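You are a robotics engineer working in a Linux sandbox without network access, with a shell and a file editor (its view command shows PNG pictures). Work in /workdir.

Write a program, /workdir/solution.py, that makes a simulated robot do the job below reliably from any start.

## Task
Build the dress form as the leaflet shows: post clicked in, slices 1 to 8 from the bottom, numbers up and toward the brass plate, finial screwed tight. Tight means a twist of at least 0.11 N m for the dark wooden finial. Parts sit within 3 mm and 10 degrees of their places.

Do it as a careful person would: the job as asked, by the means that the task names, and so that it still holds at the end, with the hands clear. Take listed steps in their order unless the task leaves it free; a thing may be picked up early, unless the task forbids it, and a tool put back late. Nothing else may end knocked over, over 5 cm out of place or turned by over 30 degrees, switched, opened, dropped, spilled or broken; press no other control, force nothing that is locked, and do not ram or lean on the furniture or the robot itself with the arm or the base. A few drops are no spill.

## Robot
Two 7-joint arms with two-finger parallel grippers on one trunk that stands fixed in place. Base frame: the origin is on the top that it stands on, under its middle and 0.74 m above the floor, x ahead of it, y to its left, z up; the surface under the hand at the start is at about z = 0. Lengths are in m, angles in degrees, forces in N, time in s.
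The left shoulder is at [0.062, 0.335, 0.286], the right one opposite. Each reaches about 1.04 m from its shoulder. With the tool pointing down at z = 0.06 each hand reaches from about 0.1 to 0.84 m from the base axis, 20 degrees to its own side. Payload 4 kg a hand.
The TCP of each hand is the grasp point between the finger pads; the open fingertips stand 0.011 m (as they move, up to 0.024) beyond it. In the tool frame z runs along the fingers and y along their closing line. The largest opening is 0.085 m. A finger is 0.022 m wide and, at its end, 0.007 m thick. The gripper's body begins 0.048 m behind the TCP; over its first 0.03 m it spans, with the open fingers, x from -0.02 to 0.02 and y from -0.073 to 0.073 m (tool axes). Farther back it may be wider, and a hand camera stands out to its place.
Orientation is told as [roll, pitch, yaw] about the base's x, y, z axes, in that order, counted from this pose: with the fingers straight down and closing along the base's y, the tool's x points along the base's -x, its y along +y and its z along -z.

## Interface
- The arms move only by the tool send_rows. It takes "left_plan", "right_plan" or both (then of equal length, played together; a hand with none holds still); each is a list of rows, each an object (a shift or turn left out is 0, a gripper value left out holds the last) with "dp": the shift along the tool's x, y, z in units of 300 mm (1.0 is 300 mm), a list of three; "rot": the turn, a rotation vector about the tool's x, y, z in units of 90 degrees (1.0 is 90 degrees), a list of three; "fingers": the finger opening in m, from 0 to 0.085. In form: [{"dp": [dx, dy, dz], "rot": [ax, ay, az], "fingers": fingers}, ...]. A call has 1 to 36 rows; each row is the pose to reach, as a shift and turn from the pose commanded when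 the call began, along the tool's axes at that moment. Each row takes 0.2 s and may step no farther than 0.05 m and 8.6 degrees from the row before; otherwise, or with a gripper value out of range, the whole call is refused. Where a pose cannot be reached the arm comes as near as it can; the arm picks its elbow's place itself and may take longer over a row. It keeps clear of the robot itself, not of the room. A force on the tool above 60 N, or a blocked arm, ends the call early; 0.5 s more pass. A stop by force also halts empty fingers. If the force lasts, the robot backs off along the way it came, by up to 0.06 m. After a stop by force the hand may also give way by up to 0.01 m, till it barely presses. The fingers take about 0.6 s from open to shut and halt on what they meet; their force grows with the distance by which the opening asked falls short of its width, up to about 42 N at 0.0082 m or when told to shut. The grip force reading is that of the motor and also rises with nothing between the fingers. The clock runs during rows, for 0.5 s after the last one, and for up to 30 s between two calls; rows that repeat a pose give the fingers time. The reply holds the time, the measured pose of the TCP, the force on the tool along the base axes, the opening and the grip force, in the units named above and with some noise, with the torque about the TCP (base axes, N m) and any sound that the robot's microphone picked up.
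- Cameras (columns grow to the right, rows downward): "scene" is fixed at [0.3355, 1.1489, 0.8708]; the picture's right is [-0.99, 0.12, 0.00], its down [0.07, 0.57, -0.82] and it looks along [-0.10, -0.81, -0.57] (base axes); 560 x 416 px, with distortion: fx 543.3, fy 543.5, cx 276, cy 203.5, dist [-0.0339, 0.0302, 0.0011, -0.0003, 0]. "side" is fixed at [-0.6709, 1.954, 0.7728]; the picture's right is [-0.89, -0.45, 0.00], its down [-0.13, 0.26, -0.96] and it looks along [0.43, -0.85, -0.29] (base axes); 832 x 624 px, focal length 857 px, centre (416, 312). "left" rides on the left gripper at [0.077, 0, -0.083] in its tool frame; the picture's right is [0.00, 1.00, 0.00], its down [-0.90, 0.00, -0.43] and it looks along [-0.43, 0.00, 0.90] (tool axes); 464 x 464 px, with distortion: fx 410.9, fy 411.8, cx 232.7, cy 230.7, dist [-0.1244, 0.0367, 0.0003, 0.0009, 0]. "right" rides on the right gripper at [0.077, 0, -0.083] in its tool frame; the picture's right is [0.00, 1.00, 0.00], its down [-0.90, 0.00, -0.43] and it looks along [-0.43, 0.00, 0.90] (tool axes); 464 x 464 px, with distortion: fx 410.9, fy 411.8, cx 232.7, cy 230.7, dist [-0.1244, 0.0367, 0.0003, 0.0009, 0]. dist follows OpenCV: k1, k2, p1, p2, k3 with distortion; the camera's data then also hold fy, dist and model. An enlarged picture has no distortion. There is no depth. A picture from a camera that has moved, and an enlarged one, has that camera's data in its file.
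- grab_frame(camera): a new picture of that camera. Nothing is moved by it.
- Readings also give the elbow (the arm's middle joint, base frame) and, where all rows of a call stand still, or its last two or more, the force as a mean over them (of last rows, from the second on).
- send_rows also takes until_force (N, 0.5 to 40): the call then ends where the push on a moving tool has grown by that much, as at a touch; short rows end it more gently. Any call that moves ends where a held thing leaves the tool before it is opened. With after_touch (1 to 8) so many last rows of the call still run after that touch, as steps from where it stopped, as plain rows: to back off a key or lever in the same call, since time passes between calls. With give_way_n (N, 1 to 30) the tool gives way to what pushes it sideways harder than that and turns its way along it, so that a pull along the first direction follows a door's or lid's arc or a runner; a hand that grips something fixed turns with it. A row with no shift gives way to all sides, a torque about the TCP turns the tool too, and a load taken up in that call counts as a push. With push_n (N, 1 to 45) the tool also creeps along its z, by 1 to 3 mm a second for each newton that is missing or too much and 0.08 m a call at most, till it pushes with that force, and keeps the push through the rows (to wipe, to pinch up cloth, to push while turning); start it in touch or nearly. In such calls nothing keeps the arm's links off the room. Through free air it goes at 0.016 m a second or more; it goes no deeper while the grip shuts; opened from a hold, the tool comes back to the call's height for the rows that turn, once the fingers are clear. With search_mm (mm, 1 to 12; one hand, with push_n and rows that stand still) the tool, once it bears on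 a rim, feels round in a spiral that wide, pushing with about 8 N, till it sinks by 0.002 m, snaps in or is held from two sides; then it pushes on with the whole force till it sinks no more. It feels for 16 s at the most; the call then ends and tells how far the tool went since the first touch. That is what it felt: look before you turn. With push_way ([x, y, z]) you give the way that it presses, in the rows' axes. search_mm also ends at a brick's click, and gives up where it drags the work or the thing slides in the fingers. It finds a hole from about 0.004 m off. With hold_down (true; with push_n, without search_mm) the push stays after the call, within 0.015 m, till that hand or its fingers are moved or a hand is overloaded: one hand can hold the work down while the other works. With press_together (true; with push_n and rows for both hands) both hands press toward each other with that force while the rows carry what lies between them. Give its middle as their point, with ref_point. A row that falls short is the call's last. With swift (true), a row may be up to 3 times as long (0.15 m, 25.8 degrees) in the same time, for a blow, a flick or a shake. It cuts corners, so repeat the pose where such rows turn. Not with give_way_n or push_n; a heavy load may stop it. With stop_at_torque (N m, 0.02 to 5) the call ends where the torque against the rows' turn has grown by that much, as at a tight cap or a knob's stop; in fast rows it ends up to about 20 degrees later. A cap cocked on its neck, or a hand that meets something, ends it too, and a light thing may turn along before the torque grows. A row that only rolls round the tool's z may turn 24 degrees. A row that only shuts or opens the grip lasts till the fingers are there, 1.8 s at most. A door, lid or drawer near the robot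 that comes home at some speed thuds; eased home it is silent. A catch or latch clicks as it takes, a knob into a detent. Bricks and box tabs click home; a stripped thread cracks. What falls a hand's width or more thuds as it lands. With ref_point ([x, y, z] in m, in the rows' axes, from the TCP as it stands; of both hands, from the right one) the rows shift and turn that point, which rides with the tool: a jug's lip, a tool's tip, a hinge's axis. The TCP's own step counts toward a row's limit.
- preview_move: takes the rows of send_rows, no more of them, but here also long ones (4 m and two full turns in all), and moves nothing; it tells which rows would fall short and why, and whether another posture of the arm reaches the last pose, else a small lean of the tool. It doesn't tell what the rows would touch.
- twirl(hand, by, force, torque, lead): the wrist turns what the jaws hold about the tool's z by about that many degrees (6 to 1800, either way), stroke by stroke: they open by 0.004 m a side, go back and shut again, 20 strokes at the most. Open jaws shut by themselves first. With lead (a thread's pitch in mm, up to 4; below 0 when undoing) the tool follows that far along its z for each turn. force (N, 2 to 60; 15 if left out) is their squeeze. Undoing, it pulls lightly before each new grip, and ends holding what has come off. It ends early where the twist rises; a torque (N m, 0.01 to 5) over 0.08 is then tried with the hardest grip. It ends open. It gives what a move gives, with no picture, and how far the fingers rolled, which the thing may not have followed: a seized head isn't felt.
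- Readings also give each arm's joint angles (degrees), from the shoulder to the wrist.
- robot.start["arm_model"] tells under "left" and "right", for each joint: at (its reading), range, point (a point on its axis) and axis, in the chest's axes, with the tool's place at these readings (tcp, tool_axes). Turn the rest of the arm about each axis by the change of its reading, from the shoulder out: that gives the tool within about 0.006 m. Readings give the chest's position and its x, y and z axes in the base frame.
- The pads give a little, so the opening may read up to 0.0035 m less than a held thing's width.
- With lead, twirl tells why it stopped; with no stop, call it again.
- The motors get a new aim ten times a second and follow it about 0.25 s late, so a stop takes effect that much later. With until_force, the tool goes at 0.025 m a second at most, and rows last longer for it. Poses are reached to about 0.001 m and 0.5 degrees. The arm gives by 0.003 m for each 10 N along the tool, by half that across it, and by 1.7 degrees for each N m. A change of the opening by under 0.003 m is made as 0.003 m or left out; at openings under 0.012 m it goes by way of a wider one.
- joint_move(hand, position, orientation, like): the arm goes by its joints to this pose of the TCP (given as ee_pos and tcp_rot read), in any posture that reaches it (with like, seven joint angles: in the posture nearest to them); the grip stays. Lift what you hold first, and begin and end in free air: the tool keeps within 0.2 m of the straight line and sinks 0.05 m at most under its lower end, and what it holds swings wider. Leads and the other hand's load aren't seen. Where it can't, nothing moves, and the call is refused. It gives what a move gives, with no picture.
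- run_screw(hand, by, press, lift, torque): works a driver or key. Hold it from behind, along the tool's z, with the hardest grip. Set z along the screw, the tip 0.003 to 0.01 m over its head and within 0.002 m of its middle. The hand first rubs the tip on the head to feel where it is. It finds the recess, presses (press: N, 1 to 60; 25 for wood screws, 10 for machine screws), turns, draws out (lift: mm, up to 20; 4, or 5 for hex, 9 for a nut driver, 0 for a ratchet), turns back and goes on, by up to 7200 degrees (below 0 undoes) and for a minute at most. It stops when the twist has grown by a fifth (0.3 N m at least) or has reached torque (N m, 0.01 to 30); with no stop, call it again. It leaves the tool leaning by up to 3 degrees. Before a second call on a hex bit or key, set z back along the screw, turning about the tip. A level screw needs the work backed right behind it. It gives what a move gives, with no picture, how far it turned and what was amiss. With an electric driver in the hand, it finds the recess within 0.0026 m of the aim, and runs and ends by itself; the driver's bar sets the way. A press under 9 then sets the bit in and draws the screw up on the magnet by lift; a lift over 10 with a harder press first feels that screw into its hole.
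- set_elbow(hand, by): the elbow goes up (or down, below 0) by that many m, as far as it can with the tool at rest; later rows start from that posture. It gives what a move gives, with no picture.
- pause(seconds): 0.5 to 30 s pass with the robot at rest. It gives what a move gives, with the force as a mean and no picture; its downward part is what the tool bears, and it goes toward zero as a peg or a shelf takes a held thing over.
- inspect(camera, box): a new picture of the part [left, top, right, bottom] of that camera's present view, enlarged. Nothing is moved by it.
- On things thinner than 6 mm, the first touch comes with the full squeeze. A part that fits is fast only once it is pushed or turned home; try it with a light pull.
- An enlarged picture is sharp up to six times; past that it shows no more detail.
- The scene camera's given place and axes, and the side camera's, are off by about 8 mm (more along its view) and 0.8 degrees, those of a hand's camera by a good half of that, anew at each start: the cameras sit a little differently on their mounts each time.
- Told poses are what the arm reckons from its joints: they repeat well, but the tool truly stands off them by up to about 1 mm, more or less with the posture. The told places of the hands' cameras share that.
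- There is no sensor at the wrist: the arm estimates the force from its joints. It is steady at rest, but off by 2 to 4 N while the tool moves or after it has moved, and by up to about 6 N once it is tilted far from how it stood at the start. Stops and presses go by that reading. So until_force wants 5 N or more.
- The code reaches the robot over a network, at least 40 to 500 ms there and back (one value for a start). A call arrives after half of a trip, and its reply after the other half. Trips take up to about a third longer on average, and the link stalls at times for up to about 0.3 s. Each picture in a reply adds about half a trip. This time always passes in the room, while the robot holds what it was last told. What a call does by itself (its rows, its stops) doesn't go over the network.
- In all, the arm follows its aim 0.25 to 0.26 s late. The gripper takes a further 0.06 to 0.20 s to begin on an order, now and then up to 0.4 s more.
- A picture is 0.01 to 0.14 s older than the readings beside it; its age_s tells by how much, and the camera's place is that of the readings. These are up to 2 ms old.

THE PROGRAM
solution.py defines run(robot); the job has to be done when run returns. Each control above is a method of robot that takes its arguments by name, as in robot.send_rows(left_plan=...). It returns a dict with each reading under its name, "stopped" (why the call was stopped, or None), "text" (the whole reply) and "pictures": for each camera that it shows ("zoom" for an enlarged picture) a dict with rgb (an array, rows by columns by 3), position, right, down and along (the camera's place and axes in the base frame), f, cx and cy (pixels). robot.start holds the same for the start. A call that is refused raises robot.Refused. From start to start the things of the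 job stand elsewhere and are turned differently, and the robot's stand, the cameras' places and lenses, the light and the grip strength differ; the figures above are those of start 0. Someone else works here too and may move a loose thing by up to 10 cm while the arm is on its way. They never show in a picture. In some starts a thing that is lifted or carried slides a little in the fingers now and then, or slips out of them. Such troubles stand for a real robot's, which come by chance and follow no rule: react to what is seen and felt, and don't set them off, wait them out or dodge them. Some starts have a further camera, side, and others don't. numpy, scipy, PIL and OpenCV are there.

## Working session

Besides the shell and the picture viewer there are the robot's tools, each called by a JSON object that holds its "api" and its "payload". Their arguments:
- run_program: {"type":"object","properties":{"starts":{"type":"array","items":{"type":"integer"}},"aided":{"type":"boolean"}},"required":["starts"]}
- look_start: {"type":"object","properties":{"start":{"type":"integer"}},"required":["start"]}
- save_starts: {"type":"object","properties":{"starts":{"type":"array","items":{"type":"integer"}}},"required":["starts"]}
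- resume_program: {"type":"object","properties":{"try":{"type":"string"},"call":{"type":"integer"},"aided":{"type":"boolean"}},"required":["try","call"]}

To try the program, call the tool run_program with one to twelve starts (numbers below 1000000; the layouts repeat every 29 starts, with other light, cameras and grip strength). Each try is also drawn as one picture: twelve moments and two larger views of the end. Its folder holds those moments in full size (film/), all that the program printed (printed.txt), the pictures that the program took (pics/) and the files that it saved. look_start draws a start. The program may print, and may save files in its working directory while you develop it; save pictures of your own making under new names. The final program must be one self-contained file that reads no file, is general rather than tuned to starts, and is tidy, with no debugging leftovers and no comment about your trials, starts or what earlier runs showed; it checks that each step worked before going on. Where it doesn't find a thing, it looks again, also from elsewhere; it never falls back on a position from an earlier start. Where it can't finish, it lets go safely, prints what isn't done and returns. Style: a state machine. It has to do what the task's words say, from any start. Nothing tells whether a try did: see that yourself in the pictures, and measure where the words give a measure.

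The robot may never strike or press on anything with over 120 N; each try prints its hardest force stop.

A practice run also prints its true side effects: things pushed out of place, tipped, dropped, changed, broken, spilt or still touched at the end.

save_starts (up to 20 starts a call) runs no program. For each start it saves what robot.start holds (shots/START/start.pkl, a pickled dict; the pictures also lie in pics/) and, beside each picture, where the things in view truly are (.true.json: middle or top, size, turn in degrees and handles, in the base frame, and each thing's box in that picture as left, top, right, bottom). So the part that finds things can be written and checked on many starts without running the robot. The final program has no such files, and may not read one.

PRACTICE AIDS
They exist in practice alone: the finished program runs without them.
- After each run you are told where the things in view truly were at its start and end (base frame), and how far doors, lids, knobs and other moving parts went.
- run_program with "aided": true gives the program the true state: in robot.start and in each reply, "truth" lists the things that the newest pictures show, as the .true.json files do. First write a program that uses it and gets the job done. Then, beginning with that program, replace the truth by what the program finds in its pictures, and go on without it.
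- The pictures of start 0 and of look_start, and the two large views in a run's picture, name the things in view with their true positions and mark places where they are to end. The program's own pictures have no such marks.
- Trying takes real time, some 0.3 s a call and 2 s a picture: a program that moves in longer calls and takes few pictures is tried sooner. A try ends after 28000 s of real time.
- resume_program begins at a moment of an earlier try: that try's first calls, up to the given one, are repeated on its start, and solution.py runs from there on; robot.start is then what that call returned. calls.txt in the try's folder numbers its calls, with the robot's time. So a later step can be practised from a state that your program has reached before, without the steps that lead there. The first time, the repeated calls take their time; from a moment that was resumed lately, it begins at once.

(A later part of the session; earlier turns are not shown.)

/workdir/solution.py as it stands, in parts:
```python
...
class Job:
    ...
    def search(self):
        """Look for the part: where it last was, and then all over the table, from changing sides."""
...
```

{"api": "resume_program", "payload": {"try": "025_start164", "call": 398}}

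```text
start 164: the program ran to its end; ended at 990 s after 24 calls; force stops 0; side effects: none; picture: runs/033_start164/film.png
truly, at the start (base frame, m): dress form foot middle [0.265, -0.122, 0.014], turned -82.0 degrees; long dark sleeve middle [0.421, 0.24, 0.022], turned 66.0 degrees; dress form slice middle [0.249, -0.437, 0.017], turned -152.0 degrees; dress form slice middle [0.361, 0.158, 0.017], turned 90.0 degrees; dress form slice middle [0.234, 0.019, 0.017], turned 176.0 degrees; dress form slice middle [0.356, -0.33, 0.017], turned 169.0 degrees; dress form slice middle [0.263, 0.211, 0.017], turned 66.0 degrees; dress form slice middle [0.366, -0.418, 0.017], turned 82.0 degrees; dress form slice middle [0.341, 0.041, 0.017], turned 79.0 degrees; dress form slice middle [0.27, -0.292, 0.017], turned -84.0 degrees; short pale neck middle [0.444, -0.378, 0.017], turned -108.0 degrees; brass neck disc middle [0.502, -0.464, 0.008], turned 1.0 degrees; flat metal post middle [0.45, -0.022, 0.015], turned 88.0 degrees; dark wooden finial middle [0.433, -0.226, 0.022], turned -10.0 degrees; post board middle [0.358, 0.095, 0.016], turned -90.0 degrees; dress form leaflet middle [0.613, -0.093, 0.133], turned -93.0 degrees
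truly, at the end (base frame, m): dress form foot middle [0.264, -0.122, 0.014], turned -85.0 degrees; long dark sleeve middle [0.265, -0.122, 0.05], turned -167.0 degrees; dress form slice middle [0.265, -0.122, 0.077], turned -85.0 degrees; dress form slice middle [0.265, -0.122, 0.095], turned -85.0 degrees; dress form slice middle [0.265, -0.122, 0.113], turned -85.0 degrees; dress form slice middle [0.263, -0.123, 0.131], turned -85.0 degrees; dress form slice middle [0.261, -0.122, 0.149], turned -85.0 degrees; dress form slice middle [0.26, -0.123, 0.167], turned -85.0 degrees; dress form slice middle [0.261, -0.122, 0.185], turned -85.0 degrees; dress form slice middle [0.264, -0.122, 0.203], turned -85.0 degrees; short pale neck middle [0.264, -0.123, 0.221], turned -154.0 degrees; brass neck disc middle [0.264, -0.122, 0.234], turned 96.0 degrees; flat metal post middle [0.264, -0.122, 0.128], turned 95.0 degrees; dark wooden finial middle [0.264, -0.122, 0.255], turned 43.0 degrees
The dress form is built.
```

```bash
cd /workdir && d=$(ls -d runs/*_start164 | tail -1); sed -n '/ 403 /,$p' $d/log.txt | sed -E "s/  +/ /g; s/\{'by[^}]*\}//; s/'push_way': \[[^]]*\],?//; s/ q \[[^]]*\]//" | cut -c1-180
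```

```text
 403 send_ r 783.7 [0.2664, -0.1209, 0.2763] [-0.2, 0.0, -141.9] F [1.4, 2.0, -0.3] w 0.0452 0.0 {'until_force': 7.0} 
 404 twirl r 829.3 [0.2643, -0.1216, 0.2752] [0.2, 0.2, -142.6] F [0.7, 0.9, -0.1] w 0.0392 0.2  ['fingers rolled: 540.0', 'strokes: 5']
 405 send_ r 830.2 [0.2666, -0.1211, 0.275] [0.2, -0.2, -134.2] F [0.9, 1.1, 0.2] w 0.0392 0.1 
 406 twirl r 875.8 [0.2646, -0.1217, 0.2734] [0.8, -0.3, -134.4] F [-0.3, 2.4, -2.4] w 0.0396 0.1  ['fingers rolled: 540.0', 'strokes: 5']
 407 send_ r 876.5 [0.2666, -0.1216, 0.2734] [0.4, 0.3, -133.4] F [0.3, 3.8, -1.6] w 0.0396 0.1 
 408 twirl r 922.4 [0.2646, -0.1214, 0.271] [1.0, 0.1, -133.3] F [1.2, 2.5, 0.3] w 0.0396 0.3  ['fingers rolled: 540.0', 'strokes: 5']
 409 send_ r 923.1 [0.2667, -0.1217, 0.2725] [-0.3, 0.3, -132.8] F [-0.4, 2.3, 1.3] w 0.0396 0.0 
 410 twirl r 964.1 [0.264, -0.1223, 0.2713] [-0.7, -0.1, -124.7] F [0.9, 3.4, -0.3] w 0.0407 0.0  ['fingers rolled: 394.0', 'strokes: 5', 'stopped: the twist at the wrist rose to t
 411 send_ r 965.1 [0.2663, -0.1208, 0.2705] [0.2, -0.4, -135.0] F [0.9, 4.1, -1.0] w 0.0407 0.0 
STATE tighten finial 411
 412 send_ r 966.3 [0.2659, -0.1206, 0.2707] [0.1, 0.2, -135.0] F [-0.2, 4.6, -0.7] w 0.0276 50.5 
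 413 send_ r 967.8 [0.266, -0.1203, 0.2706] [0.3, 0.2, -135.0] F [-1.9, 1.4, 13.7] w 0.0276 51.1 {'push_n': 15.0, } 
 414 send_ r 969.4 [0.2663, -0.1207, 0.2696] [0.4, 0.3, -146.8] F [-2.2, 0.5, 16.0] w 0.0276 50.3 {'push_n': 15.0, } 
 415 send_ r 971.0 [0.2662, -0.1209, 0.2695] [0.4, 0.2, -146.8] F [1.0, 3.1, -0.9] w 0.04 0.0 
 416 twirl r 981.8 [0.2665, -0.1209, 0.2697] [0.4, 0.2, -147.7] F [0.3, 3.0, -0.5] w 0.0392 0.1  ['fingers rolled: 0.0', 'strokes: 2', 'stopped: the twist at the wrist rose to the 
 417 send_ r 982.7 [0.2665, -0.1209, 0.2695] [0.4, 0.2, -133.2] F [0.9, 3.2, -1.1] w 0.0392 0.1 
 418 send_ r 983.7 [0.2665, -0.1209, 0.2695] [0.4, 0.2, -133.3] F [0.8, 3.1, -1.2] w 0.0452 0.1 
 419 send_ r 985.3 [0.2658, -0.1207, 0.34] [0.4, 0.3, -133.3] F [0.3, 2.7, -1.2] w 0.0452 0.1 
 420 inspect r [159, 157, 305, 303] pic 1
SEATED finial 0.76 [-1.6214 -1.2822 -0.9964] [-0.9979 -0.0387 -1.5555]
STATE finish finial 420
 421 joint r 987.5 [0.3966, -0.268, 0.4795] [-8.4, 24.5, -161.2] F [1.2, 4.0, 0.0] w 0.0452 0.2 dq 1 
 422 joint r 989.6 [0.3401, -0.5047, 0.6603] [-0.4, 55.1, 179.8] F [-0.8, 2.6, 0.5] w 0.0452 0.2 dq 2 
```

```bash
cd /workdir && cat src/d_camera.py src/f_fitting.py src/h_table.py
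```

```text
# --------------------------------------------------------------------------------------------------------------
# Cameras and pictures
# --------------------------------------------------------------------------------------------------------------

def told_frame(data):
    axes = np.column_stack([data['right'], data['down'], data['along']])
    return pose(Rotation.from_matrix(axes).as_matrix(), data['position'])


class Camera:
    """A hand's camera. Its correction is the calibrated pose on the mount, in the frame that the robot tells."""

    def __init__(self, arm):
        self.arm, self.lens = arm, arm.link.readings['pictures'][arm.name]
        self.told_mount = inverse(arm.tool) @ told_frame(self.lens)
        self.correction = np.eye(4)
        self.white = np.ones(3)

    @property
    def mount(self):
        return self.told_mount @ self.correction

    def viewpoint(self, point, distance, axes):
        """The tool pose with these axes from which the camera has the point in the middle of its picture."""
        return pose(axes, point - axes @ apply(self.mount, (0, 0, distance)))

    def shoot(self, point=None, radius=None):
        """A picture without distortion: of the whole view, or enlarged about a point."""
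        size = self.lens['rgb'].shape[0]
        box = np.array([0, 0, size, size])
        if point is not None:
            local = apply(inverse(self.arm.tool @ self.mount), point)
            slope = local[:2] / max(local[2], 0.01)
            middle = self.lens['f'] * slope * (1 + self.lens['dist'][0] * min(slope @ slope, 0.6))
            half = np.clip(self.lens['f'] * radius / max(local[2], 0.01), 36, size / 2)
            middle = np.clip(middle + (self.lens['cx'], self.lens['cy']), half, size - half)
            box = np.concatenate([middle - half, middle + half])
        reply = self.arm.link.call('inspect', camera=self.arm.name, box=[int(round(edge)) for edge in box])
        return Picture(reply['pictures']['zoom'], self, self.arm.opening)

    def balance(self, picture):
        """Take the colour of the table, which fills most of a picture from high up, for white."""
        levels = np.log(picture.rgb[picture.open_view > 0] + 2)
        self.white = np.exp(np.median(levels - levels[:, 1:2], axis=0) + np.median(levels[:, 1]))


class Picture:
    def __init__(self, data, camera, opening):
        self.camera, self.told = camera, told_frame(data)
        self.tool = self.told @ inverse(camera.told_mount)
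        self.focal, self.centre = data['f'], np.array([data['cx'], data['cy']])
        self.rgb = cv2.GaussianBlur(np.asarray(data['rgb'], np.float32), (0, 0), 0.9)
        self.jitter = np.eye(4)
        self.open_view = np.zeros(self.rgb.shape[:2], np.uint8)
        self.open_view[3:-3, 3:-3] = 1
        balls = hand_balls(opening)
        centres, depths = self.project(apply(self.tool, balls[:, :3]))
        for centre, depth, radius in zip(centres, depths, balls[:, 3]):
            if depth > 2 * radius:
                cv2.circle(self.open_view, np.int32(centre), int(self.focal * (radius + 2 * MM) / depth), 0, -1)

    @property
    def frame(self):
        return self.told @ self.camera.correction @ self.jitter

    def project(self, points):
        """Pixels and depths of points."""
        local = apply(inverse(self.frame), points)
        return self.centre + self.focal * local[..., :2] / np.maximum(local[..., 2:], 0.005), local[..., 2]

    def rays(self, pixels):
        slope = (np.asarray(pixels, float) - self.centre) / self.focal
        return unit(np.concatenate([slope, np.ones_like(slope[..., :1])], axis=-1) @ self.frame[:3, :3].T)

    def on_level(self, pixels, height):
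        """Where the rays through the pixels come down to that height."""
        rays, eye = self.rays(pixels), self.frame[:3, 3]
        return eye + rays * ((eye[2] - height) / np.maximum(-rays[..., 2], 0.05))[..., None]

    def level(self, height):
        """For each pixel, the point that it shows at that height."""
        return self.on_level(np.stack(np.meshgrid(*map(np.arange, self.open_view.shape[::-1])), axis=2), height)

    def shows(self, points):
        return sample(self.open_view, self.project(points)[0]) > 0

    @cached_property
    def colours(self):
        """Masks by colour: wood or brass, each of these alone, the boards' green and the foot's black."""
        red, green, blue = np.moveaxis(np.log((self.rgb + 2) / self.camera.white), 2, 0)
        rosy, yellow = red - green, green - blue
        warm = (rosy > 0.085) | ((yellow > 0.18) & (rosy > -0.06))
        brass, dark = warm & (yellow > 0.25 + 1.5 * np.maximum(rosy, 0.1)), warm & (yellow < rosy - 0.04)
        masks = {'warm': warm, 'brass': brass, 'dark': dark, 'pale': warm & ~brass & ~dark, 'green': rosy < -0.13,
                 'black': (green < -0.6) & ~warm & (rosy > -0.13)}
        return {name: mask & (self.open_view > 0) for name, mask in masks.items()}


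def sample(image, pixels):
    """An image's values at pixels given in an array of any shape."""
    flat = np.clip(pixels, -9999, 9999).astype(np.float32).reshape(-1, 2)
    rows = np.resize(flat, (len(flat) // 512 + 1, 512, 2))
    values = cv2.remap(image, rows, None, cv2.INTER_LINEAR)
    return values.reshape(-1, *image.shape[2:])[:len(flat)].reshape(pixels.shape[:-1] + image.shape[2:])


# --------------------------------------------------------------------------------------------------------------
# Fitting shapes to the edges in pictures
# --------------------------------------------------------------------------------------------------------------

EDGE_NOISE = 0.35 * MM
NARROWING = (4, 3, 2, 1.4, 1, 0.7, 0.5, 0.4)

# How far a fit may shift a thing along the three axes, and turn it about them.
FREE = (0.03, 0.03, 0.03, 30, 30, 30)
LEVEL = (0.03, 0.03, 1e-5, 0.01, 0.01, 30)
FIXED = (1e-6,) * 6
JITTER = (0.0005, 0.0005, 0.001, 0.04, 0.04, 0.04)
MOUNT = (0.006, 0.006, 0.008, 0.6, 0.6, 0.6)


@dataclass(eq=False)
class Body:
    """A shape at a pose, with the share of its edges that the last fit found in the pictures."""
    shape: Shape
    pose: np.ndarray
    match: float = 0.0

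    @property
    def middle(self):
        return apply(self.pose, self.shape.middle)

    @property
    def tilt(self):
        return angle_between(self.pose[:3, 2], Z)

    @property
    def solids(self):
        return [Solid(self.pose @ block.frame, block.half, block.rounding) for block in self.shape.blocks]


def visible_edges(picture, body, covers=()):
    """The indices of the body's edge points that the picture should show, and how much each counts."""
    eye, shape = picture.frame[:3, 3], body.shape
    index, outline = shape.edges(apply(inverse(body.pose), eye))
    points = apply(body.pose, shape.points[index])
    seen = picture.shows(points)
    for cover in (body, *covers):
        back = inverse(cover.pose)
        seen[seen] = ~cover.shape.hides(apply(back, eye), apply(back, points[seen]))
    index, outline = index[seen], outline[seen]
    across = np.linalg.norm(np.cross(unit(points[seen] - eye), shape.tangents[index] @ body.pose[:3, :3].T), axis=1)
    return index, across * shape.spans[index] / MM * np.where(outline, 1, 0.6)


def find_edges(picture, body, index, reach):
    """For each edge point: its normal in the picture, the offset (pixels) of the likeliest edge, and how clear that is."""
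    points = body.shape.points[index]
    pixels, depths = picture.project(apply(body.pose, points))
    run = unit(picture.project(apply(body.pose, points + MM * body.shape.tangents[index]))[0] - pixels)
    normals = run[:, ::-1] * (1, -1)
    width = max(reach * picture.focal / depths.mean(), 1.5)
    stride = max(width / 10, 1)
    offsets = stride * np.arange(-int(2 * width / stride) - 3, int(2 * width / stride) + 4)
    lines = pixels[:, None] + offsets[:, None] * normals[:, None]
    profile = sum(sample(picture.rgb, lines + side * run[:, None]) for side in (-2, 0, 2)) / 3
    step, mean = profile[:, 2:] - profile[:, :-2], (profile[:, 2:] + profile[:, :-2]) / 2 + 12
    shade = (step * unit(mean)).sum(axis=2, keepdims=True)
    slope = np.hypot(shade[..., 0], 3 * np.linalg.norm(step - shade * unit(mean), axis=2))
    contrast = (slope / np.linalg.norm(mean, axis=2))[:, 1:-1]
    before, here, after = slope[:, :-2], slope[:, 1:-1], slope[:, 2:]
    peak = (here >= before) & (here > after) & (sample(picture.open_view, lines[:, 2:-2]) > 0)
    spots = offsets[2:-2] + stride * peak * (after - before) / np.maximum(4 * here - 2 * before - 2 * after, 1e-6)
    merit = peak * contrast ** 2 / (contrast ** 2 + 0.06 ** 2) * np.exp(-0.5 * (spots / width) ** 2)
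    rows, best = np.arange(len(pixels)), merit.argmax(axis=1)
    return normals, spots[rows, best], merit[rows, best]


def nudged(frame, change):
    return frame @ pose(from_rotation_vector(change[3:]), change[:3])


def levers(points, pulls):
    """How edge points move along their pulls, per metre of shift and per degree of turn about the origin."""
    return np.hstack([pulls, np.radians(np.cross(points, pulls))])


def fit(body, pictures, play=FREE, reaches=NARROWING, covers=(), calibrate=None, about=None):
    """Move the body till its edges lie on those in the pictures; the reaches (mm) narrow the search step by step.
    The play counts about the given pose, or else about the body's middle and along the base's axes.
    Each of several pictures may sit a little off its told place; a camera to calibrate may move on its mount."""
    jitter = JITTER if len(pictures) > 1 else FIXED
    stiffness = 1 / np.concatenate([play, MOUNT if calibrate else FIXED, *[jitter] * len(pictures)]) ** 2
    frames = [np.eye(4), calibrate.correction if calibrate else np.eye(4), *(p.jitter for p in pictures)]
    total = np.array([np.append(frame[:3, 3], rotation_vector(frame[:3, :3])) for frame in frames])
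    anchor = inverse(body.pose) @ (pose(place=body.middle) if about is None else about)
    for reach in np.array(reaches) * MM:
        pivot = body.pose @ anchor
        rows, misses, merits, found, expected = [], [], [], 0.0, 8.0
        for number, picture in enumerate(pictures, 2):
            index, weights = visible_edges(picture, body, covers)
            if len(index) < 4:
                continue
            normals, offsets, merit = find_edges(picture, body, index, reach)
            points = apply(body.pose, body.shape.points[index])
            local = apply(inverse(picture.frame), points)
            pulls = np.column_stack([normals, -(normals * local[:, :2]).sum(axis=1) / local[:, 2]])
            row = np.zeros((len(index), *total.shape))
            row[:, 0] = levers(apply(inverse(pivot), points), pulls @ picture.frame[:3, :3].T @ pivot[:3, :3])
            row[:, number] = -levers(local, pulls)
            row[:, 1] = row[:, number] * (picture.camera is calibrate)
            rows.append(row.reshape(len(index), -1))
            misses.append(offsets * local[:, 2] / picture.focal)
            merits.append(merit * weights * min(1, 120 / weights.sum()))
            found, expected = found + merit @ weights, expected + weights.sum()
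        body.match = found / expected
        if not rows:
            break
        rows, misses, merits = np.vstack(rows), np.concatenate(misses), np.concatenate(merits)
        change = np.zeros(total.size)
        for _ in range(4):
            trust = merits / (1 + ((misses - rows @ change) / (0.5 * reach)) ** 2) / max(EDGE_NOISE, reach) ** 2
            change = np.linalg.solve((rows.T * trust) @ rows + np.diag(stiffness),
                                     rows.T @ (trust * misses) - stiffness * total.ravel())
        change = change.reshape(total.shape)
        total += change
        body.pose = nudged(pivot, change[0]) @ inverse(anchor)
        if calibrate:
            calibrate.correction = nudged(calibrate.correction, change[1])
        for picture, step in zip(pictures, change[2:]):
            picture.jitter = nudged(picture.jitter, step)
    for picture in pictures:
        picture.jitter = np.eye(4)
    return body


# --------------------------------------------------------------------------------------------------------------
# What is known of the table
# --------------------------------------------------------------------------------------------------------------

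TABLE_TOP = barrier((0, 0, 0), Z)
ELBOW_ROOM = 0.68
SEARCHED_SIDEWAYS = 0.6
TALLEST = 0.27
SURE = 0.42


class Table:
    """The form as far as it is built, the loose things about it, and the places that have not been seen yet."""

    def __init__(self):
        self.foot, self.built, self.loose = None, [], {}
        self.leaflet, self.boards, self.pegs, self.clutter = None, [], [], []
        self.unseen = {'all': barrier((0, 0, TALLEST), Z)}
        self.middle, self.far_end = 0.06, 0.68

    def seat(self, name):
        return self.foot.pose @ pose(place=(0, 0, SEATS[name]))

    @property
    def form(self):
        return [self.foot] + stacked(self.foot.pose, self.built) if self.foot else []

    def bodies(self, without=None):
        return self.form + [body for name, body in self.loose.items() if name != without]

    def supports(self):
        """What parts rest on, and fingertips may come very close to."""
        return [TABLE_TOP, *self.boards] + [s for body in self.form if body.shape is not SHAPES['post'] for s in body.solids]

    def hindrances(self, without=None):
        solids = [barrier((self.far_end, 0, 0), -X), barrier((0, self.middle - ELBOW_ROOM, 0), Y)]
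        solids += [*self.unseen.values(), *self.pegs, *self.clutter] + ([self.leaflet] if self.leaflet else [])
        bodies = self.form[1:2] + [body for name, body in self.loose.items() if name != without]
        return solids + [solid for body in bodies for solid in body.solids]

    def solids(self, without=None):
        return self.supports() + self.hindrances(without)

    def floor(self, points, margin=2 * MM):
        """The height of the table or board under each point; the boards count as wider by the margin."""
        return np.where(distances(points * (1, 1, 0), self.boards) < margin, BOARD_HEIGHT, 0.0)

    def settle(self, body):
        """Take a body that nearly lies flat to lie flat, and one that nearly touches the floor to rest on it."""
        axes = body.pose[:3, :3]
        if min(body.tilt, 180 - body.tilt) < 2.5:
            axes = axes_along(Z * np.sign(axes[2, 2]), axes[:, 0])
            body.pose = pose(axes, body.middle - axes @ body.shape.middle)
        points = apply(body.pose, body.shape.points)
        gap = (points[:, 2] - self.floor(points, -3 * MM)).min()
        if abs(gap) < 3.5 * MM:
            body.pose = shifted(body.pose, -gap * Z)
        return body

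    def settled(self, name, body):
        """How a part comes to lie when it is let go on the floor: one that only slants drops flat."""
        if min(body.tilt, 180 - body.tilt) > (65 if name.startswith('slice') else 20):
            return body
        axes = swing_onto(body.pose[:3, 2], Z * np.sign(body.pose[2, 2])) @ body.pose[:3, :3]
        return resting(body.shape, axes, body.middle, self.floor(body.middle))

    def free_spots(self, name, count):
        """Flat places to put a part down, the roomiest first and well apart."""
        grid = np.array(list(itertools.product(np.arange(0.22, 0.52, 0.02), self.middle + np.arange(-0.5, 0.51, 0.02), [0])))
        slabs = [Solid(board.frame, (*board.half[:2], 1)) for board in self.boards]
        flat = np.abs(distances(grid, slabs)) > SHAPES[name].half[0] + 0.015
        grid[:, 2] = self.floor(grid)
        room = flat * distances(grid + 0.01 * Z, self.hindrances(name) + self.foot.solids)
        room *= 1 - 0.5 * np.linalg.norm(grid - (0.38, self.middle, 0), axis=1)
        spots = []
        while len(spots) < count and room.max() > 0.045:
            spots.append(grid[room.argmax()])
            room[np.linalg.norm(grid - spots[-1], axis=1) < 0.14] = 0
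        return spots

    def missing(self):
        return [name for name in SEATS if name not in self.built and name not in self.loose]

    def searched(self, picture):
        """The pixels that show the work area, and not the leaflet, the robot or what is on the foot."""
        points = picture.level(0.015)
        area = (np.abs(points[..., 1] - self.middle) < SEARCHED_SIDEWAYS) & (np.abs(points[..., 0] - 0.41) < 0.3)
        for height in np.arange(0.012, TALLEST, 0.02):
            area[area] = distances(picture.level(height)[area], [self.leaflet]) > 0
        return area & (picture.open_view > 0) & ~covered(picture, [Body(PLATE_ALONE, self.foot.pose), *self.form[1:]], 4)

    def unexplained(self, picture, margin):
        """The wooden or brass patches of a picture that no known body accounts for."""
        patches = filled(picture.colours['warm'] & self.searched(picture)) > 0
        return patches & ~covered(picture, self.loose.values(), margin)

    def forget_moved(self, picture):
        """Drop the loose things that the picture should show but does not."""
        for name, body in list(self.loose.items()):
            if picture.shows(apply(body.pose, body.shape.rings)).mean() > 0.9:
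                found = fit(Body(body.shape, body.pose), [picture], (0.01, 0.01, 0.001, 3, 3, 30), (2, 1.5, 1, 1),
                            self.bodies(name))
                if found.match < 0.4 or np.linalg.norm(found.middle - body.middle) > 4 * MM:
                    del self.loose[name]

    def note_boards(self, picture):
        for board in find_boards(picture):
            self.boards = [old for old in self.boards if np.linalg.norm(old.frame[:3, 3] - board.frame[:3, 3]) > 0.15]
            self.boards.append(board)

    def note_parts(self, spots, pictures):
        """Recognise the thing at each spot in its close pictures."""
        for spot, close in zip(spots, pictures):
            names = [name for name in COLOURS if name not in self.built and name not in self.loose]
            close = [picture for picture in close if picture.shows(spot)]
            if names and close and distances(spot, [s for body in self.loose.values() for s in body.solids]) > 0:
                sureness, name, body = recognise(spot, close, names)
                if sureness > SURE:
                    self.loose[name] = self.settle(body)

    def note_pegs(self, picture):
        """Small wooden dots with a board's green round them are its pegs."""
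        dots = picture.colours['warm'] & ~covered(picture, self.bodies(), 4)
        for spot, radius in patch_middles(picture, dots, 1.7 * MM):
            spot = picture.on_level(picture.project(spot)[0], (BOARD_HEIGHT + PEG_HEIGHT) / 2)
            ring = picture.project(spot + 0.009 * direction(np.arange(0, 360, 30)))[0]
            green = sample(np.uint8(picture.colours['green']), ring).mean()
            if radius < 4 * MM and green > 0.6 and distances(spot, self.pegs) > 2 * MM:
                self.pegs.append(rod(spot * (1, 1, 0), np.append(spot[:2], PEG_HEIGHT), 3.5 * MM))

    def note_clutter(self, picture):
        """Whatever else shows counts as an obstacle."""
        self.clutter = [solid for solid in self.clutter if not picture.shows(solid.frame[:3, 3])]
        patches = self.unexplained(picture, 2) & ~covered(picture, [self.foot], 3)
        for spot, radius in patch_middles(picture, patches, 5 * MM):
            self.clutter.append(rod(spot * (1, 1, 0), np.append(spot[:2], 0.04), 1.8 * radius))
```

```bash
cd /workdir && cat src/g_finding.py; cat > final.sh <<'E'
#!/bin/bash
cd /workdir; cat src/[a-z]_*.py | grep -v '# DEV$' > solution.py; python3 -m py_compile solution.py && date
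E
chmod +x final.sh; ./final.sh; awk 'length>120{print FILENAME":"FNR": "length}' solution.py | wc -l; python3 -m pyflakes solution.py 2>&1 | head
```

```text
# --------------------------------------------------------------------------------------------------------------
# Recognising the parts
# --------------------------------------------------------------------------------------------------------------

LEAFLET_WIDTH = 0.42
BOARD_SIDE, BOARD_HEIGHT, PEG_HEIGHT = 0.26, 0.008, 0.017


def silhouette(picture, body, scale=1.0, size=None, offset=(0, 0)):
    """The body's filled outline in the picture, or in a scaled and shifted copy of that size."""
    rings = np.int32(16 * (picture.project(apply(body.pose, body.shape.rings))[0] * scale + offset).clip(-999, 999))
    mask = np.zeros(size or picture.open_view.shape, np.uint8)
    for pair in zip(rings, rings[1:]):
        cv2.fillConvexPoly(mask, cv2.convexHull(np.vstack(pair)), 1, shift=4)
    return mask


def covered(picture, bodies, margin):
    mask = np.zeros_like(picture.open_view)
    for body in bodies:
        mask |= silhouette(picture, body)
    return cv2.dilate(mask, np.ones((2 * margin + 1,) * 2)) > 0


def sphere_axes(count):
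    heights = np.linspace(1, -1, count)
    ways = np.sqrt(1 - heights ** 2)[:, None] * direction(137.5 * np.arange(count)) + heights[:, None] * Z
    return np.array([axes_along(way) for way in ways])


def filled(mask):
    return ndimage.binary_fill_holes(mask).astype(np.float32)


class Sighting:
    """A coarse copy of a picture's coloured patches about a spot, to try outlines against."""

    def __init__(self, picture, spot, colour):
        self.picture = picture
        pixel, depth = picture.project(spot)
        self.scale = depth / picture.focal / (1.2 * MM)
        patches = cv2.GaussianBlur(filled(picture.colours[colour]), (0, 0), 0.4 / self.scale)
        self.offset = 64 - pixel * self.scale
        warp = np.column_stack([self.scale * np.eye(2), self.offset])
        self.patches = cv2.warpAffine(patches, warp, (129, 129))

    def best_place(self, body):
        """How well the body's outline can cover a patch, and the ray to its middle when it does."""
        pixel = self.picture.project(body.middle)[0]
        half = min(int(np.linalg.norm(body.shape.half[[0, 2]]) / (1.2 * MM)) + 5, 52)
        inside = silhouette(self.picture, body, self.scale, (2 * half + 1,) * 2, half - pixel * self.scale)
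        kernel = 1.8 * inside - 0.8 * cv2.dilate(inside, np.ones((7, 7)))
        window = self.patches[52 - half:77 + half, 52 - half:77 + half]
        scores = cv2.matchTemplate(window, kernel.astype(np.float32), cv2.TM_CCORR) / max(inside.sum(), 1)
        _, score, _, corner = cv2.minMaxLoc(scores)
        return score, self.picture.rays((np.array(corner) + 52 - self.offset) / self.scale)


def resting(shape, axes, spot, floor):
    """A body with these axes whose middle is over the spot and whose lowest point is at the floor's height."""
    lowest = ((shape.rings - shape.middle) @ axes[2]).min()
    return Body(shape, pose(axes, np.append(spot[:2], floor - lowest) - axes @ shape.middle))


def guesses(shape, attitudes, spot, sightings):
    """The shape in each attitude, placed where it covers the patches best, with that score; the best first."""
    rated = []
    for axes in attitudes:
        body = resting(shape, axes, spot, 0.004)
        scores, rays = zip(*(sighting.best_place(body) for sighting in sightings))
        middle = meeting_point([sighting.picture.frame[:3, 3] for sighting in sightings], rays, body.middle)
        body.pose = shifted(body.pose, middle - body.middle)
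        rated.append((np.mean(scores), body))
    return sorted(rated, key=lambda entry: -entry[0])


def number_shown(name, body, pictures):
    """How well the slice's own number is seen where it belongs: a correlation."""
    number = int(name[-1])
    size = 0.68 if number == 8 else 1.0
    across, down = np.meshgrid(np.arange(8) - 3.5, np.arange(13) + 0.5)
    cells = apply(body.pose, np.stack([size * across, -6.1 - size * down, np.full_like(down, 18)], axis=2) * MM)
    wanted, best = DIGITS[number - 1] - DIGITS[number - 1].mean(), 0.0
    for picture in pictures:
        ink = -np.log(sample(picture.rgb, picture.project(cells)[0])[..., 0] + 10)
        if picture.shows(cells).all():
            best = max(best, (wanted * ink).mean() / (wanted.std() * np.hypot(ink.std(), 0.08)))
    return best


def likeness(name, body, pictures):
    """How sure it is that the fitted body is this part, by its edges, its colour and its number."""
    masks = [(silhouette(picture, body) & picture.open_view > 0, picture.colours) for picture in pictures]
    own = sum((inside & colours[COLOURS[name]]).sum() for inside, colours in masks)
    share = own / (sum(inside.sum() for inside, _ in masks) + 1)
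    marked = 1.0
    if name.startswith('slice'):
        marked = 0.6 if body.tilt > 90 else min(1.0, 0.2 + number_shown(name, body, pictures))
    return body.match * min(1.0, 0.5 + share) * marked


def attitudes_of(name):
    if name in ROUND:
        return sphere_axes(120)[:60 if name in REVERSIBLE else None]
    upright = turn(Z, np.arange(0, 360, 15))
    return upright[:12] if name == 'holder' else np.concatenate([upright, upright @ turn(Y, 180)])


def recognise(spot, pictures, names):
    """Which of the named parts the pictures show at the spot: (likeness, name, body)."""
    sightings = [Sighting(picture, spot, 'warm') for picture in pictures]
    tries = [(cover, name, body) for name in names
             for cover, body in guesses(SHAPES[name], attitudes_of(name), spot, sightings)[:8]]
    least = max(cover for cover, _, _ in tries) - 0.25
    rated = [(likeness(name, fit(body, pictures), pictures), name, body) for cover, name, body in tries if cover > least]
    return max(rated, key=lambda entry: entry[0])


def patch_middles(picture, mask, least_radius):
    """The middles of a mask's patches on the table, with their radii; patches that touch are told apart."""
    depth = cv2.distanceTransform(mask.astype(np.uint8), cv2.DIST_L2, 5)
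    middles = []
    while depth.max() > 1.2:
        _, radius, _, pixel = cv2.minMaxLoc(depth)
        crest = ndimage.label(depth > 0.8 * radius)[0]
        crest = crest == crest[pixel[::-1]]
        inner = np.array(ndimage.center_of_mass(crest)[::-1])
        spot = picture.on_level(inner if mask[int(inner[1]), int(inner[0])] else pixel, 0.02)
        size = radius * picture.project(spot)[1] / picture.focal
        if size < least_radius:
            break
        middles.append((spot, size))
        depth[cv2.distanceTransform(np.uint8(~crest), cv2.DIST_L2, 5) < 1.3 * radius + 2] = 0
    return middles


def stacked(foot, names):
    """The named parts on their seats over a foot at that pose."""
    return [Body(SHAPES[name], foot @ pose(place=(0, 0, SEATS[name]))) for name in names]


def find_foot(picture, built):
    """The foot, where the picture shows the rim of a black disc of its size, and a brass plate, under the parts built."""
    cell, rim = 2 * MM, SHAPES['foot'].half[0]
    grid = np.stack(np.meshgrid(np.arange(0.05, 0.56, cell), np.arange(-0.6, 0.6, cell), [0.006]), axis=3)[:, :, 0]
    black = sample(np.float32(picture.colours['black']), picture.project(grid)[0])
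    out = cell * np.hypot(*np.mgrid[-35:36, -35:36]) - rim
    inner, outer = np.abs(out + 5 * MM) < 3 * MM, np.abs(out - 6 * MM) < 3 * MM
    scores = cv2.filter2D(black, -1, inner / inner.sum() - outer / outer.sum(), borderType=cv2.BORDER_CONSTANT)
    spot = grid.reshape(-1, 3)[scores.argmax()] * (1, 1, 0)
    covers = [part for yaw in (0, 60, 120) for part in stacked(pose(turn(Z, yaw), spot), built)]
    table = picture.level(PLATE[2])
    away = np.linalg.norm(table[..., :2] - spot[:2], axis=2)
    plate = picture.colours['warm'] & (away > 0.03) & (away < 0.05) & ~covered(picture, covers, 2)
    if scores.max() < 0.35 or plate.sum() < 20:
        return None
    foot = Body(SHAPES['foot'], pose(turn(Z, heading(np.median(table[plate], axis=0) - spot) - heading(PLATE)), spot))
    fit(foot, [picture], (0.03, 0.03, 0.01, 1, 1, 30), covers=stacked(foot.pose, built))
    return resting(foot.shape, turn(Z, heading(foot.pose[:3, 0])), foot.middle, 0) if foot.match > 0.5 else None


def find_post_top(picture, foot, built, held):
    """The standing post, fitted from many places about where a foot at that pose has it; its tip counts the most."""
    fits = []
    for shift in [0 * X, *2.5 * MM * direction(np.arange(0, 360, 60)), *5 * MM * direction(np.arange(0, 360, 30))]:
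        post, *covers = *stacked(shifted(foot, shift), built), held
        fit(post, [picture], (0.005, 0.005, 1e-5, 0.05, 0.05, 3), NARROWING[2:], covers)
        post.match = np.sqrt(post.match * fit(Body(POST_TIP, post.pose), [picture], FIXED, (0.4,), covers).match)
        fits.append(post)
    return max(fits, key=lambda post: post.match)


def calibrate(foot, pictures):
    """Fit the foot and the camera's place on its mount together. Tells whether all the pictures then agree."""
    for picture in pictures:
        alone = guesses(foot.shape, [foot.pose[:3, :3]], foot.middle, [Sighting(picture, foot.middle, 'black')])[0][1]
        fit(alone, [picture], (0.03, 0.03, 0.03, 1, 1, 30))
        picture.jitter = inverse(picture.frame) @ foot.pose @ inverse(alone.pose) @ picture.frame
    fit(foot, pictures, LEVEL, (2, 2, 1.4, 1, 0.7, 0.5, 0.4, 0.4), calibrate=pictures[0].camera)
    apart = [fit(Body(foot.shape, foot.pose), [picture]) for picture in pictures]
    return all(body.match > 0.5 and np.linalg.norm(body.middle - foot.middle) < 3 * MM for body in apart)


def post_lines(picture, searched):
    """Likely places and directions of a lying post in the searched part of a picture: two long edges close together,
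    colourless between them, and a collar near one end."""
    cell, size = 1.25 * MM, 600
    light = np.log(picture.rgb.mean(axis=2) + 12)
    plain = np.float32(searched & ~picture.colours['warm'] & ~picture.colours['green'])
    middle = picture.on_level(picture.centre, 0.014)
    corners = size * np.array([(0, 0), (1, 0), (1, 1), (0, 1)], np.float32)
    found = []
    for angle in np.arange(0, 180, 1.5):
        frame = pose(turn(Z, angle), middle)
        spots = apply(frame, cell * np.pad(corners - size / 2, ((0, 0), (0, 1))))
        warp = cv2.getPerspectiveTransform(np.float32(picture.project(spots)[0]), corners)
        level, free = (cv2.warpPerspective(image, warp, (size, size)) for image in (light, plain))
        along = np.abs(cv2.blur(cv2.Sobel(level, -1, 0, 1), (9, 1)))
        across = np.abs(cv2.blur(cv2.Sobel(level, -1, 1, 0), (1, 3)))
        lines, flanks = cv2.blur(along / (along + 0.2), (150, 1)), cv2.blur(across / (across + 0.2), (5, 3))
        bar = np.max([np.minimum(np.roll(lines, half, 0), np.roll(lines, -half, 0)) for half in (3, 4, 5, 6)], axis=0)
        bar *= cv2.blur(free, (170, 3)) ** 2
        collar = np.minimum(np.roll(flanks, 9, 0), np.roll(flanks, -9, 0))
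        for way in (1, -1):
            _, score, _, pixel = cv2.minMaxLoc(bar * (0.05 + np.roll(collar, 78 * way, 1)))
            found.append((score, apply(frame, np.append(cell * (np.array(pixel) - size / 2), 0)), way * frame[:3, 0]))
    best = []
    for score, spot, way in sorted(found, key=lambda entry: -entry[0]):
        if len(best) < 4 and score > 0.03 and all(np.linalg.norm(spot - s) > 0.008 or way @ w < 0.99 for s, w in best):
            best.append((spot, way))
    return best


def ends_match(frame, pictures, covers, reach):
    """How well the post's collar and tip show where a post at this pose has them; its bar matches any two lines."""
    covers = [Body(SHAPES['post'], frame), *covers]
    return float(np.prod([fit(Body(end, frame), pictures, FIXED, (reach,), covers).match + 0.05
                          for end in (COLLAR, POST_TIP)]) ** 0.5)


def fit_lying_post(spot, way, pictures, covers):
    """The post along that line, slid, swapped end for end and rolled till it matches best: (likeness, body)."""
    shape, play = SHAPES['post'], (0.03, 0.03, 0.002, 30, 30, 30)

    def laid(middle, axis, roll=0):
        axes = axes_along(axis * (1, 1, 0) - 0.05 * Z, Z) @ turn(Z, roll)
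        return Body(shape, pose(axes, middle - axes @ shape.middle))

    bar = fit(laid(spot, way), pictures, play, covers=covers)
    way = bar.pose[:3, 2]
    slid = [laid(bar.middle + shift * way, end * way) for shift in np.arange(-0.06, 0.06, 0.003) for end in (1, -1)]
    best = max(slid, key=lambda body: ends_match(body.pose, pictures, [], 1.5))
    rolled = [fit(laid(best.middle, best.pose[:3, 2], roll), pictures, play, covers=covers) for roll in (0, 45, 90, 135)]
    return max(((body.match * ends_match(body.pose, pictures, covers, 0.6), body) for body in rolled),
               key=lambda entry: entry[0])


def find_leaflet(pictures):
    """The leaflet as a solid, from the print that two pictures of its face have in common."""
    detector = cv2.SIFT_create(contrastThreshold=0.02)
    (keys_a, marks_a), (keys_b, marks_b) = (
        detector.detectAndCompute(np.uint8(p.rgb.mean(axis=2)), p.open_view) for p in pictures)
    if min(len(keys_a), len(keys_b)) < 30:
        return None
    eyes, points = [picture.frame[:3, 3] for picture in pictures], []
    for pair in cv2.BFMatcher(crossCheck=True).match(marks_a, marks_b):
        a, b = pictures[0].rays(keys_a[pair.queryIdx].pt), pictures[1].rays(keys_b[pair.trainIdx].pt)
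        (far, _, gap), *_ = np.linalg.lstsq(np.column_stack([a, -b, unit(np.cross(a, b))]), eyes[1] - eyes[0])
        if abs(gap) < 2.5 * MM and far > 0.2:
            points.append(eyes[0] + far * a)
    points = np.array([point for point in points if point[2] > 0.015]).reshape(-1, 3)
    if len(points) < 30:
        return None
    planes = points[np.random.default_rng(0).integers(len(points), size=(300, 3))]
    normals = unit(np.cross(planes[:, 1] - planes[:, 0], planes[:, 2] - planes[:, 0]))
    near = np.abs(points @ normals.T - (planes[:, 0] * normals).sum(axis=1)) < 3 * MM
    face = points[near[:, (near.sum(axis=0) * normals.any(axis=1)).argmax()]]
    if len(face) < 25:
        return None
    middle = face.mean(axis=0)
    normal = np.linalg.svd(face - middle, full_matrices=False)[2][2]
    axes = axes_along(normal * np.sign(normal[2]), Z)
    sideways = (face - middle) @ axes[:, 1]
    foot_line = middle - axes[:, 0] * middle[2] / axes[2, 0] + axes[:, 1] * (sideways.min() + sideways.max()) / 2
    width = LEAFLET_WIDTH / 2 + max(0.004, (LEAFLET_WIDTH - np.ptp(sideways)) / 2 - 0.01)
    return Solid(pose(axes, foot_line + axes @ (0.16, 0, -0.1)), (0.17, width, 0.1))


def find_boards(picture):
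    """The green boards that the picture shows whole."""
    labels, count = ndimage.label(cv2.morphologyEx(np.uint8(picture.colours['green']), cv2.MORPH_CLOSE, np.ones((13, 13))))
    boards = []
    for label in np.flatnonzero(np.bincount(labels.ravel())[1:] > 3000) + 1:
        points = picture.on_level(np.argwhere(labels == label)[:, ::-1], BOARD_HEIGHT)
        middle, sides, angle = cv2.minAreaRect(np.float32(points[:, :2]))
        if np.abs(np.array(sides) - BOARD_SIDE).max() < 0.015:
            boards.append(Solid(pose(turn(Z, angle), (*middle, 0)), (*np.array(sides) / 2, BOARD_HEIGHT)))
    return boards
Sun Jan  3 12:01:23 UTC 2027
20
python3.13: No module named pyflakes
```

```bash
cd /workdir && grep -nE '^.{121,}$' src/[a-z]_*.py | grep -v '# DEV$'; python3 - <<'E'
import ast,re
s=open('/workdir/solution.py').read(); t=ast.parse(s)
names=set()
for n in ast.walk(t):
    if isinstance(n,(ast.FunctionDef,ast.ClassDef)): names.add(n.name)
    if isinstance(n,(ast.Import,ast.ImportFrom)): names|={a.asname or a.name for a in n.names}
    if isinstance(n,ast.Attribute) and isinstance(n.ctx,ast.Store): names.add(n.attr)
for n in t.body:
    if isinstance(n,ast.Assign):
        for x in ast.walk(n):
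            if isinstance(x,ast.Name) and isinstance(x.ctx,ast.Store): names.add(x.id)
print('once:',[n for n in names if len(re.findall(r'\b'+n+r'\b',s))<2])
print([l for l in s.split('\n') if re.search(r'\blog\(|seen_as|Spy|snapshot|open\(',l) and 'np.log' not in l])
E
```

```text
src/b_kinematics.py:24:    outer_link = np.linspace((half + 0.024, tip - 0.052), (0.0306 + 0.03 * np.cos(crank), 0.0317 * np.sin(crank) - 0.0835), 4)
src/c_arm.py:73:                rows.append({'dp': (change[:3, 3] / 0.3).tolist(), 'rot': (rotation_vector(change[:3, :3]) / 90).tolist()})
src/c_arm.py:124:                      + 3 * np.maximum(30 - straight, 0) + np.maximum(np.abs(chosen[:, 0, [0, 2, 4]]) - 90, 0).sum(axis=1))
src/e_shapes.py:83:STUD = [oblong(214.4, *BAR), oblong(220.5, 6.1, 6.1), oval(220.5, 5.9), oval(237.2, 5.9), oval(238.2, 4), oval(238.2, 0)]
src/f_fitting.py:53:    """For each edge point: its normal in the picture, the offset (pixels) of the likeliest edge, and how clear that is."""
src/g_finding.py:117:    rated = [(likeness(name, fit(body, pictures), pictures), name, body) for cover, name, body in tries if cover > least]
src/g_finding.py:145:    """The foot, where the picture shows the rim of a black disc of its size, and a brass plate, under the parts built."""
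src/g_finding.py:235:    rolled = [fit(laid(best.middle, best.pose[:3, 2], roll), pictures, play, covers=covers) for roll in (0, 45, 90, 135)]
src/g_finding.py:273:    labels, count = ndimage.label(cv2.morphologyEx(np.uint8(picture.colours['green']), cv2.MORPH_CLOSE, np.ones((13, 13))))
src/h_table.py:35:        return [TABLE_TOP, *self.boards] + [s for body in self.form if body.shape is not SHAPES['post'] for s in body.solids]
src/h_table.py:71:        grid = np.array(list(itertools.product(np.arange(0.22, 0.52, 0.02), self.middle + np.arange(-0.5, 0.51, 0.02), [0])))
src/h_table.py:92:        return area & (picture.open_view > 0) & ~covered(picture, [Body(PLATE_ALONE, self.foot.pose), *self.form[1:]], 4)
src/i_looking.py:65:        """Look aslant at the form, from about its plate's side, and note where it stands. Returns the arm that saw it."""
src/i_looking.py:73:                    table.foot = fit(foot, [looker.camera.shoot(foot.middle, 0.09)], LEVEL, covers=stacked(foot.pose, table.built))
src/j_planning.py:81:    inside = np.minimum(PAD_WIDTH / 2 - np.abs(local[..., 0]), PAD_LENGTH / 2 - np.abs(local[..., 2] - tip + PAD_LENGTH / 2))
src/j_planning.py:123:    return shifted(tool, top - eye - ray * (eye[2] - top[2]) / max(-ray[2], 0.5)) if ray[2] < -0.5 else shifted(tool, 0.03 * Z)
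src/j_planning.py:142:        """Tool poses that bring the pads on a stretch of the part's axis and keep off the floor, their costs and width."""
src/j_planning.py:229:                chosen.setdefault(tuple(np.round(np.append(grasp.tool[:3, :3], 5 * grasp.tool[:3, 3]), 1) + 0.0), (grasp, key))
src/j_planning.py:238:                    known[key] = self.posture_costs(arm, name, [goal_path(name, goals[i], grasp.on_part) for i in usable])
src/j_planning.py:296:                options += [Plan(plan.arm, plan.grasp, plan.rest, plan.cost + onward.cost / 2 + DETOUR)] if onward else []
once: ['field']
[]
```

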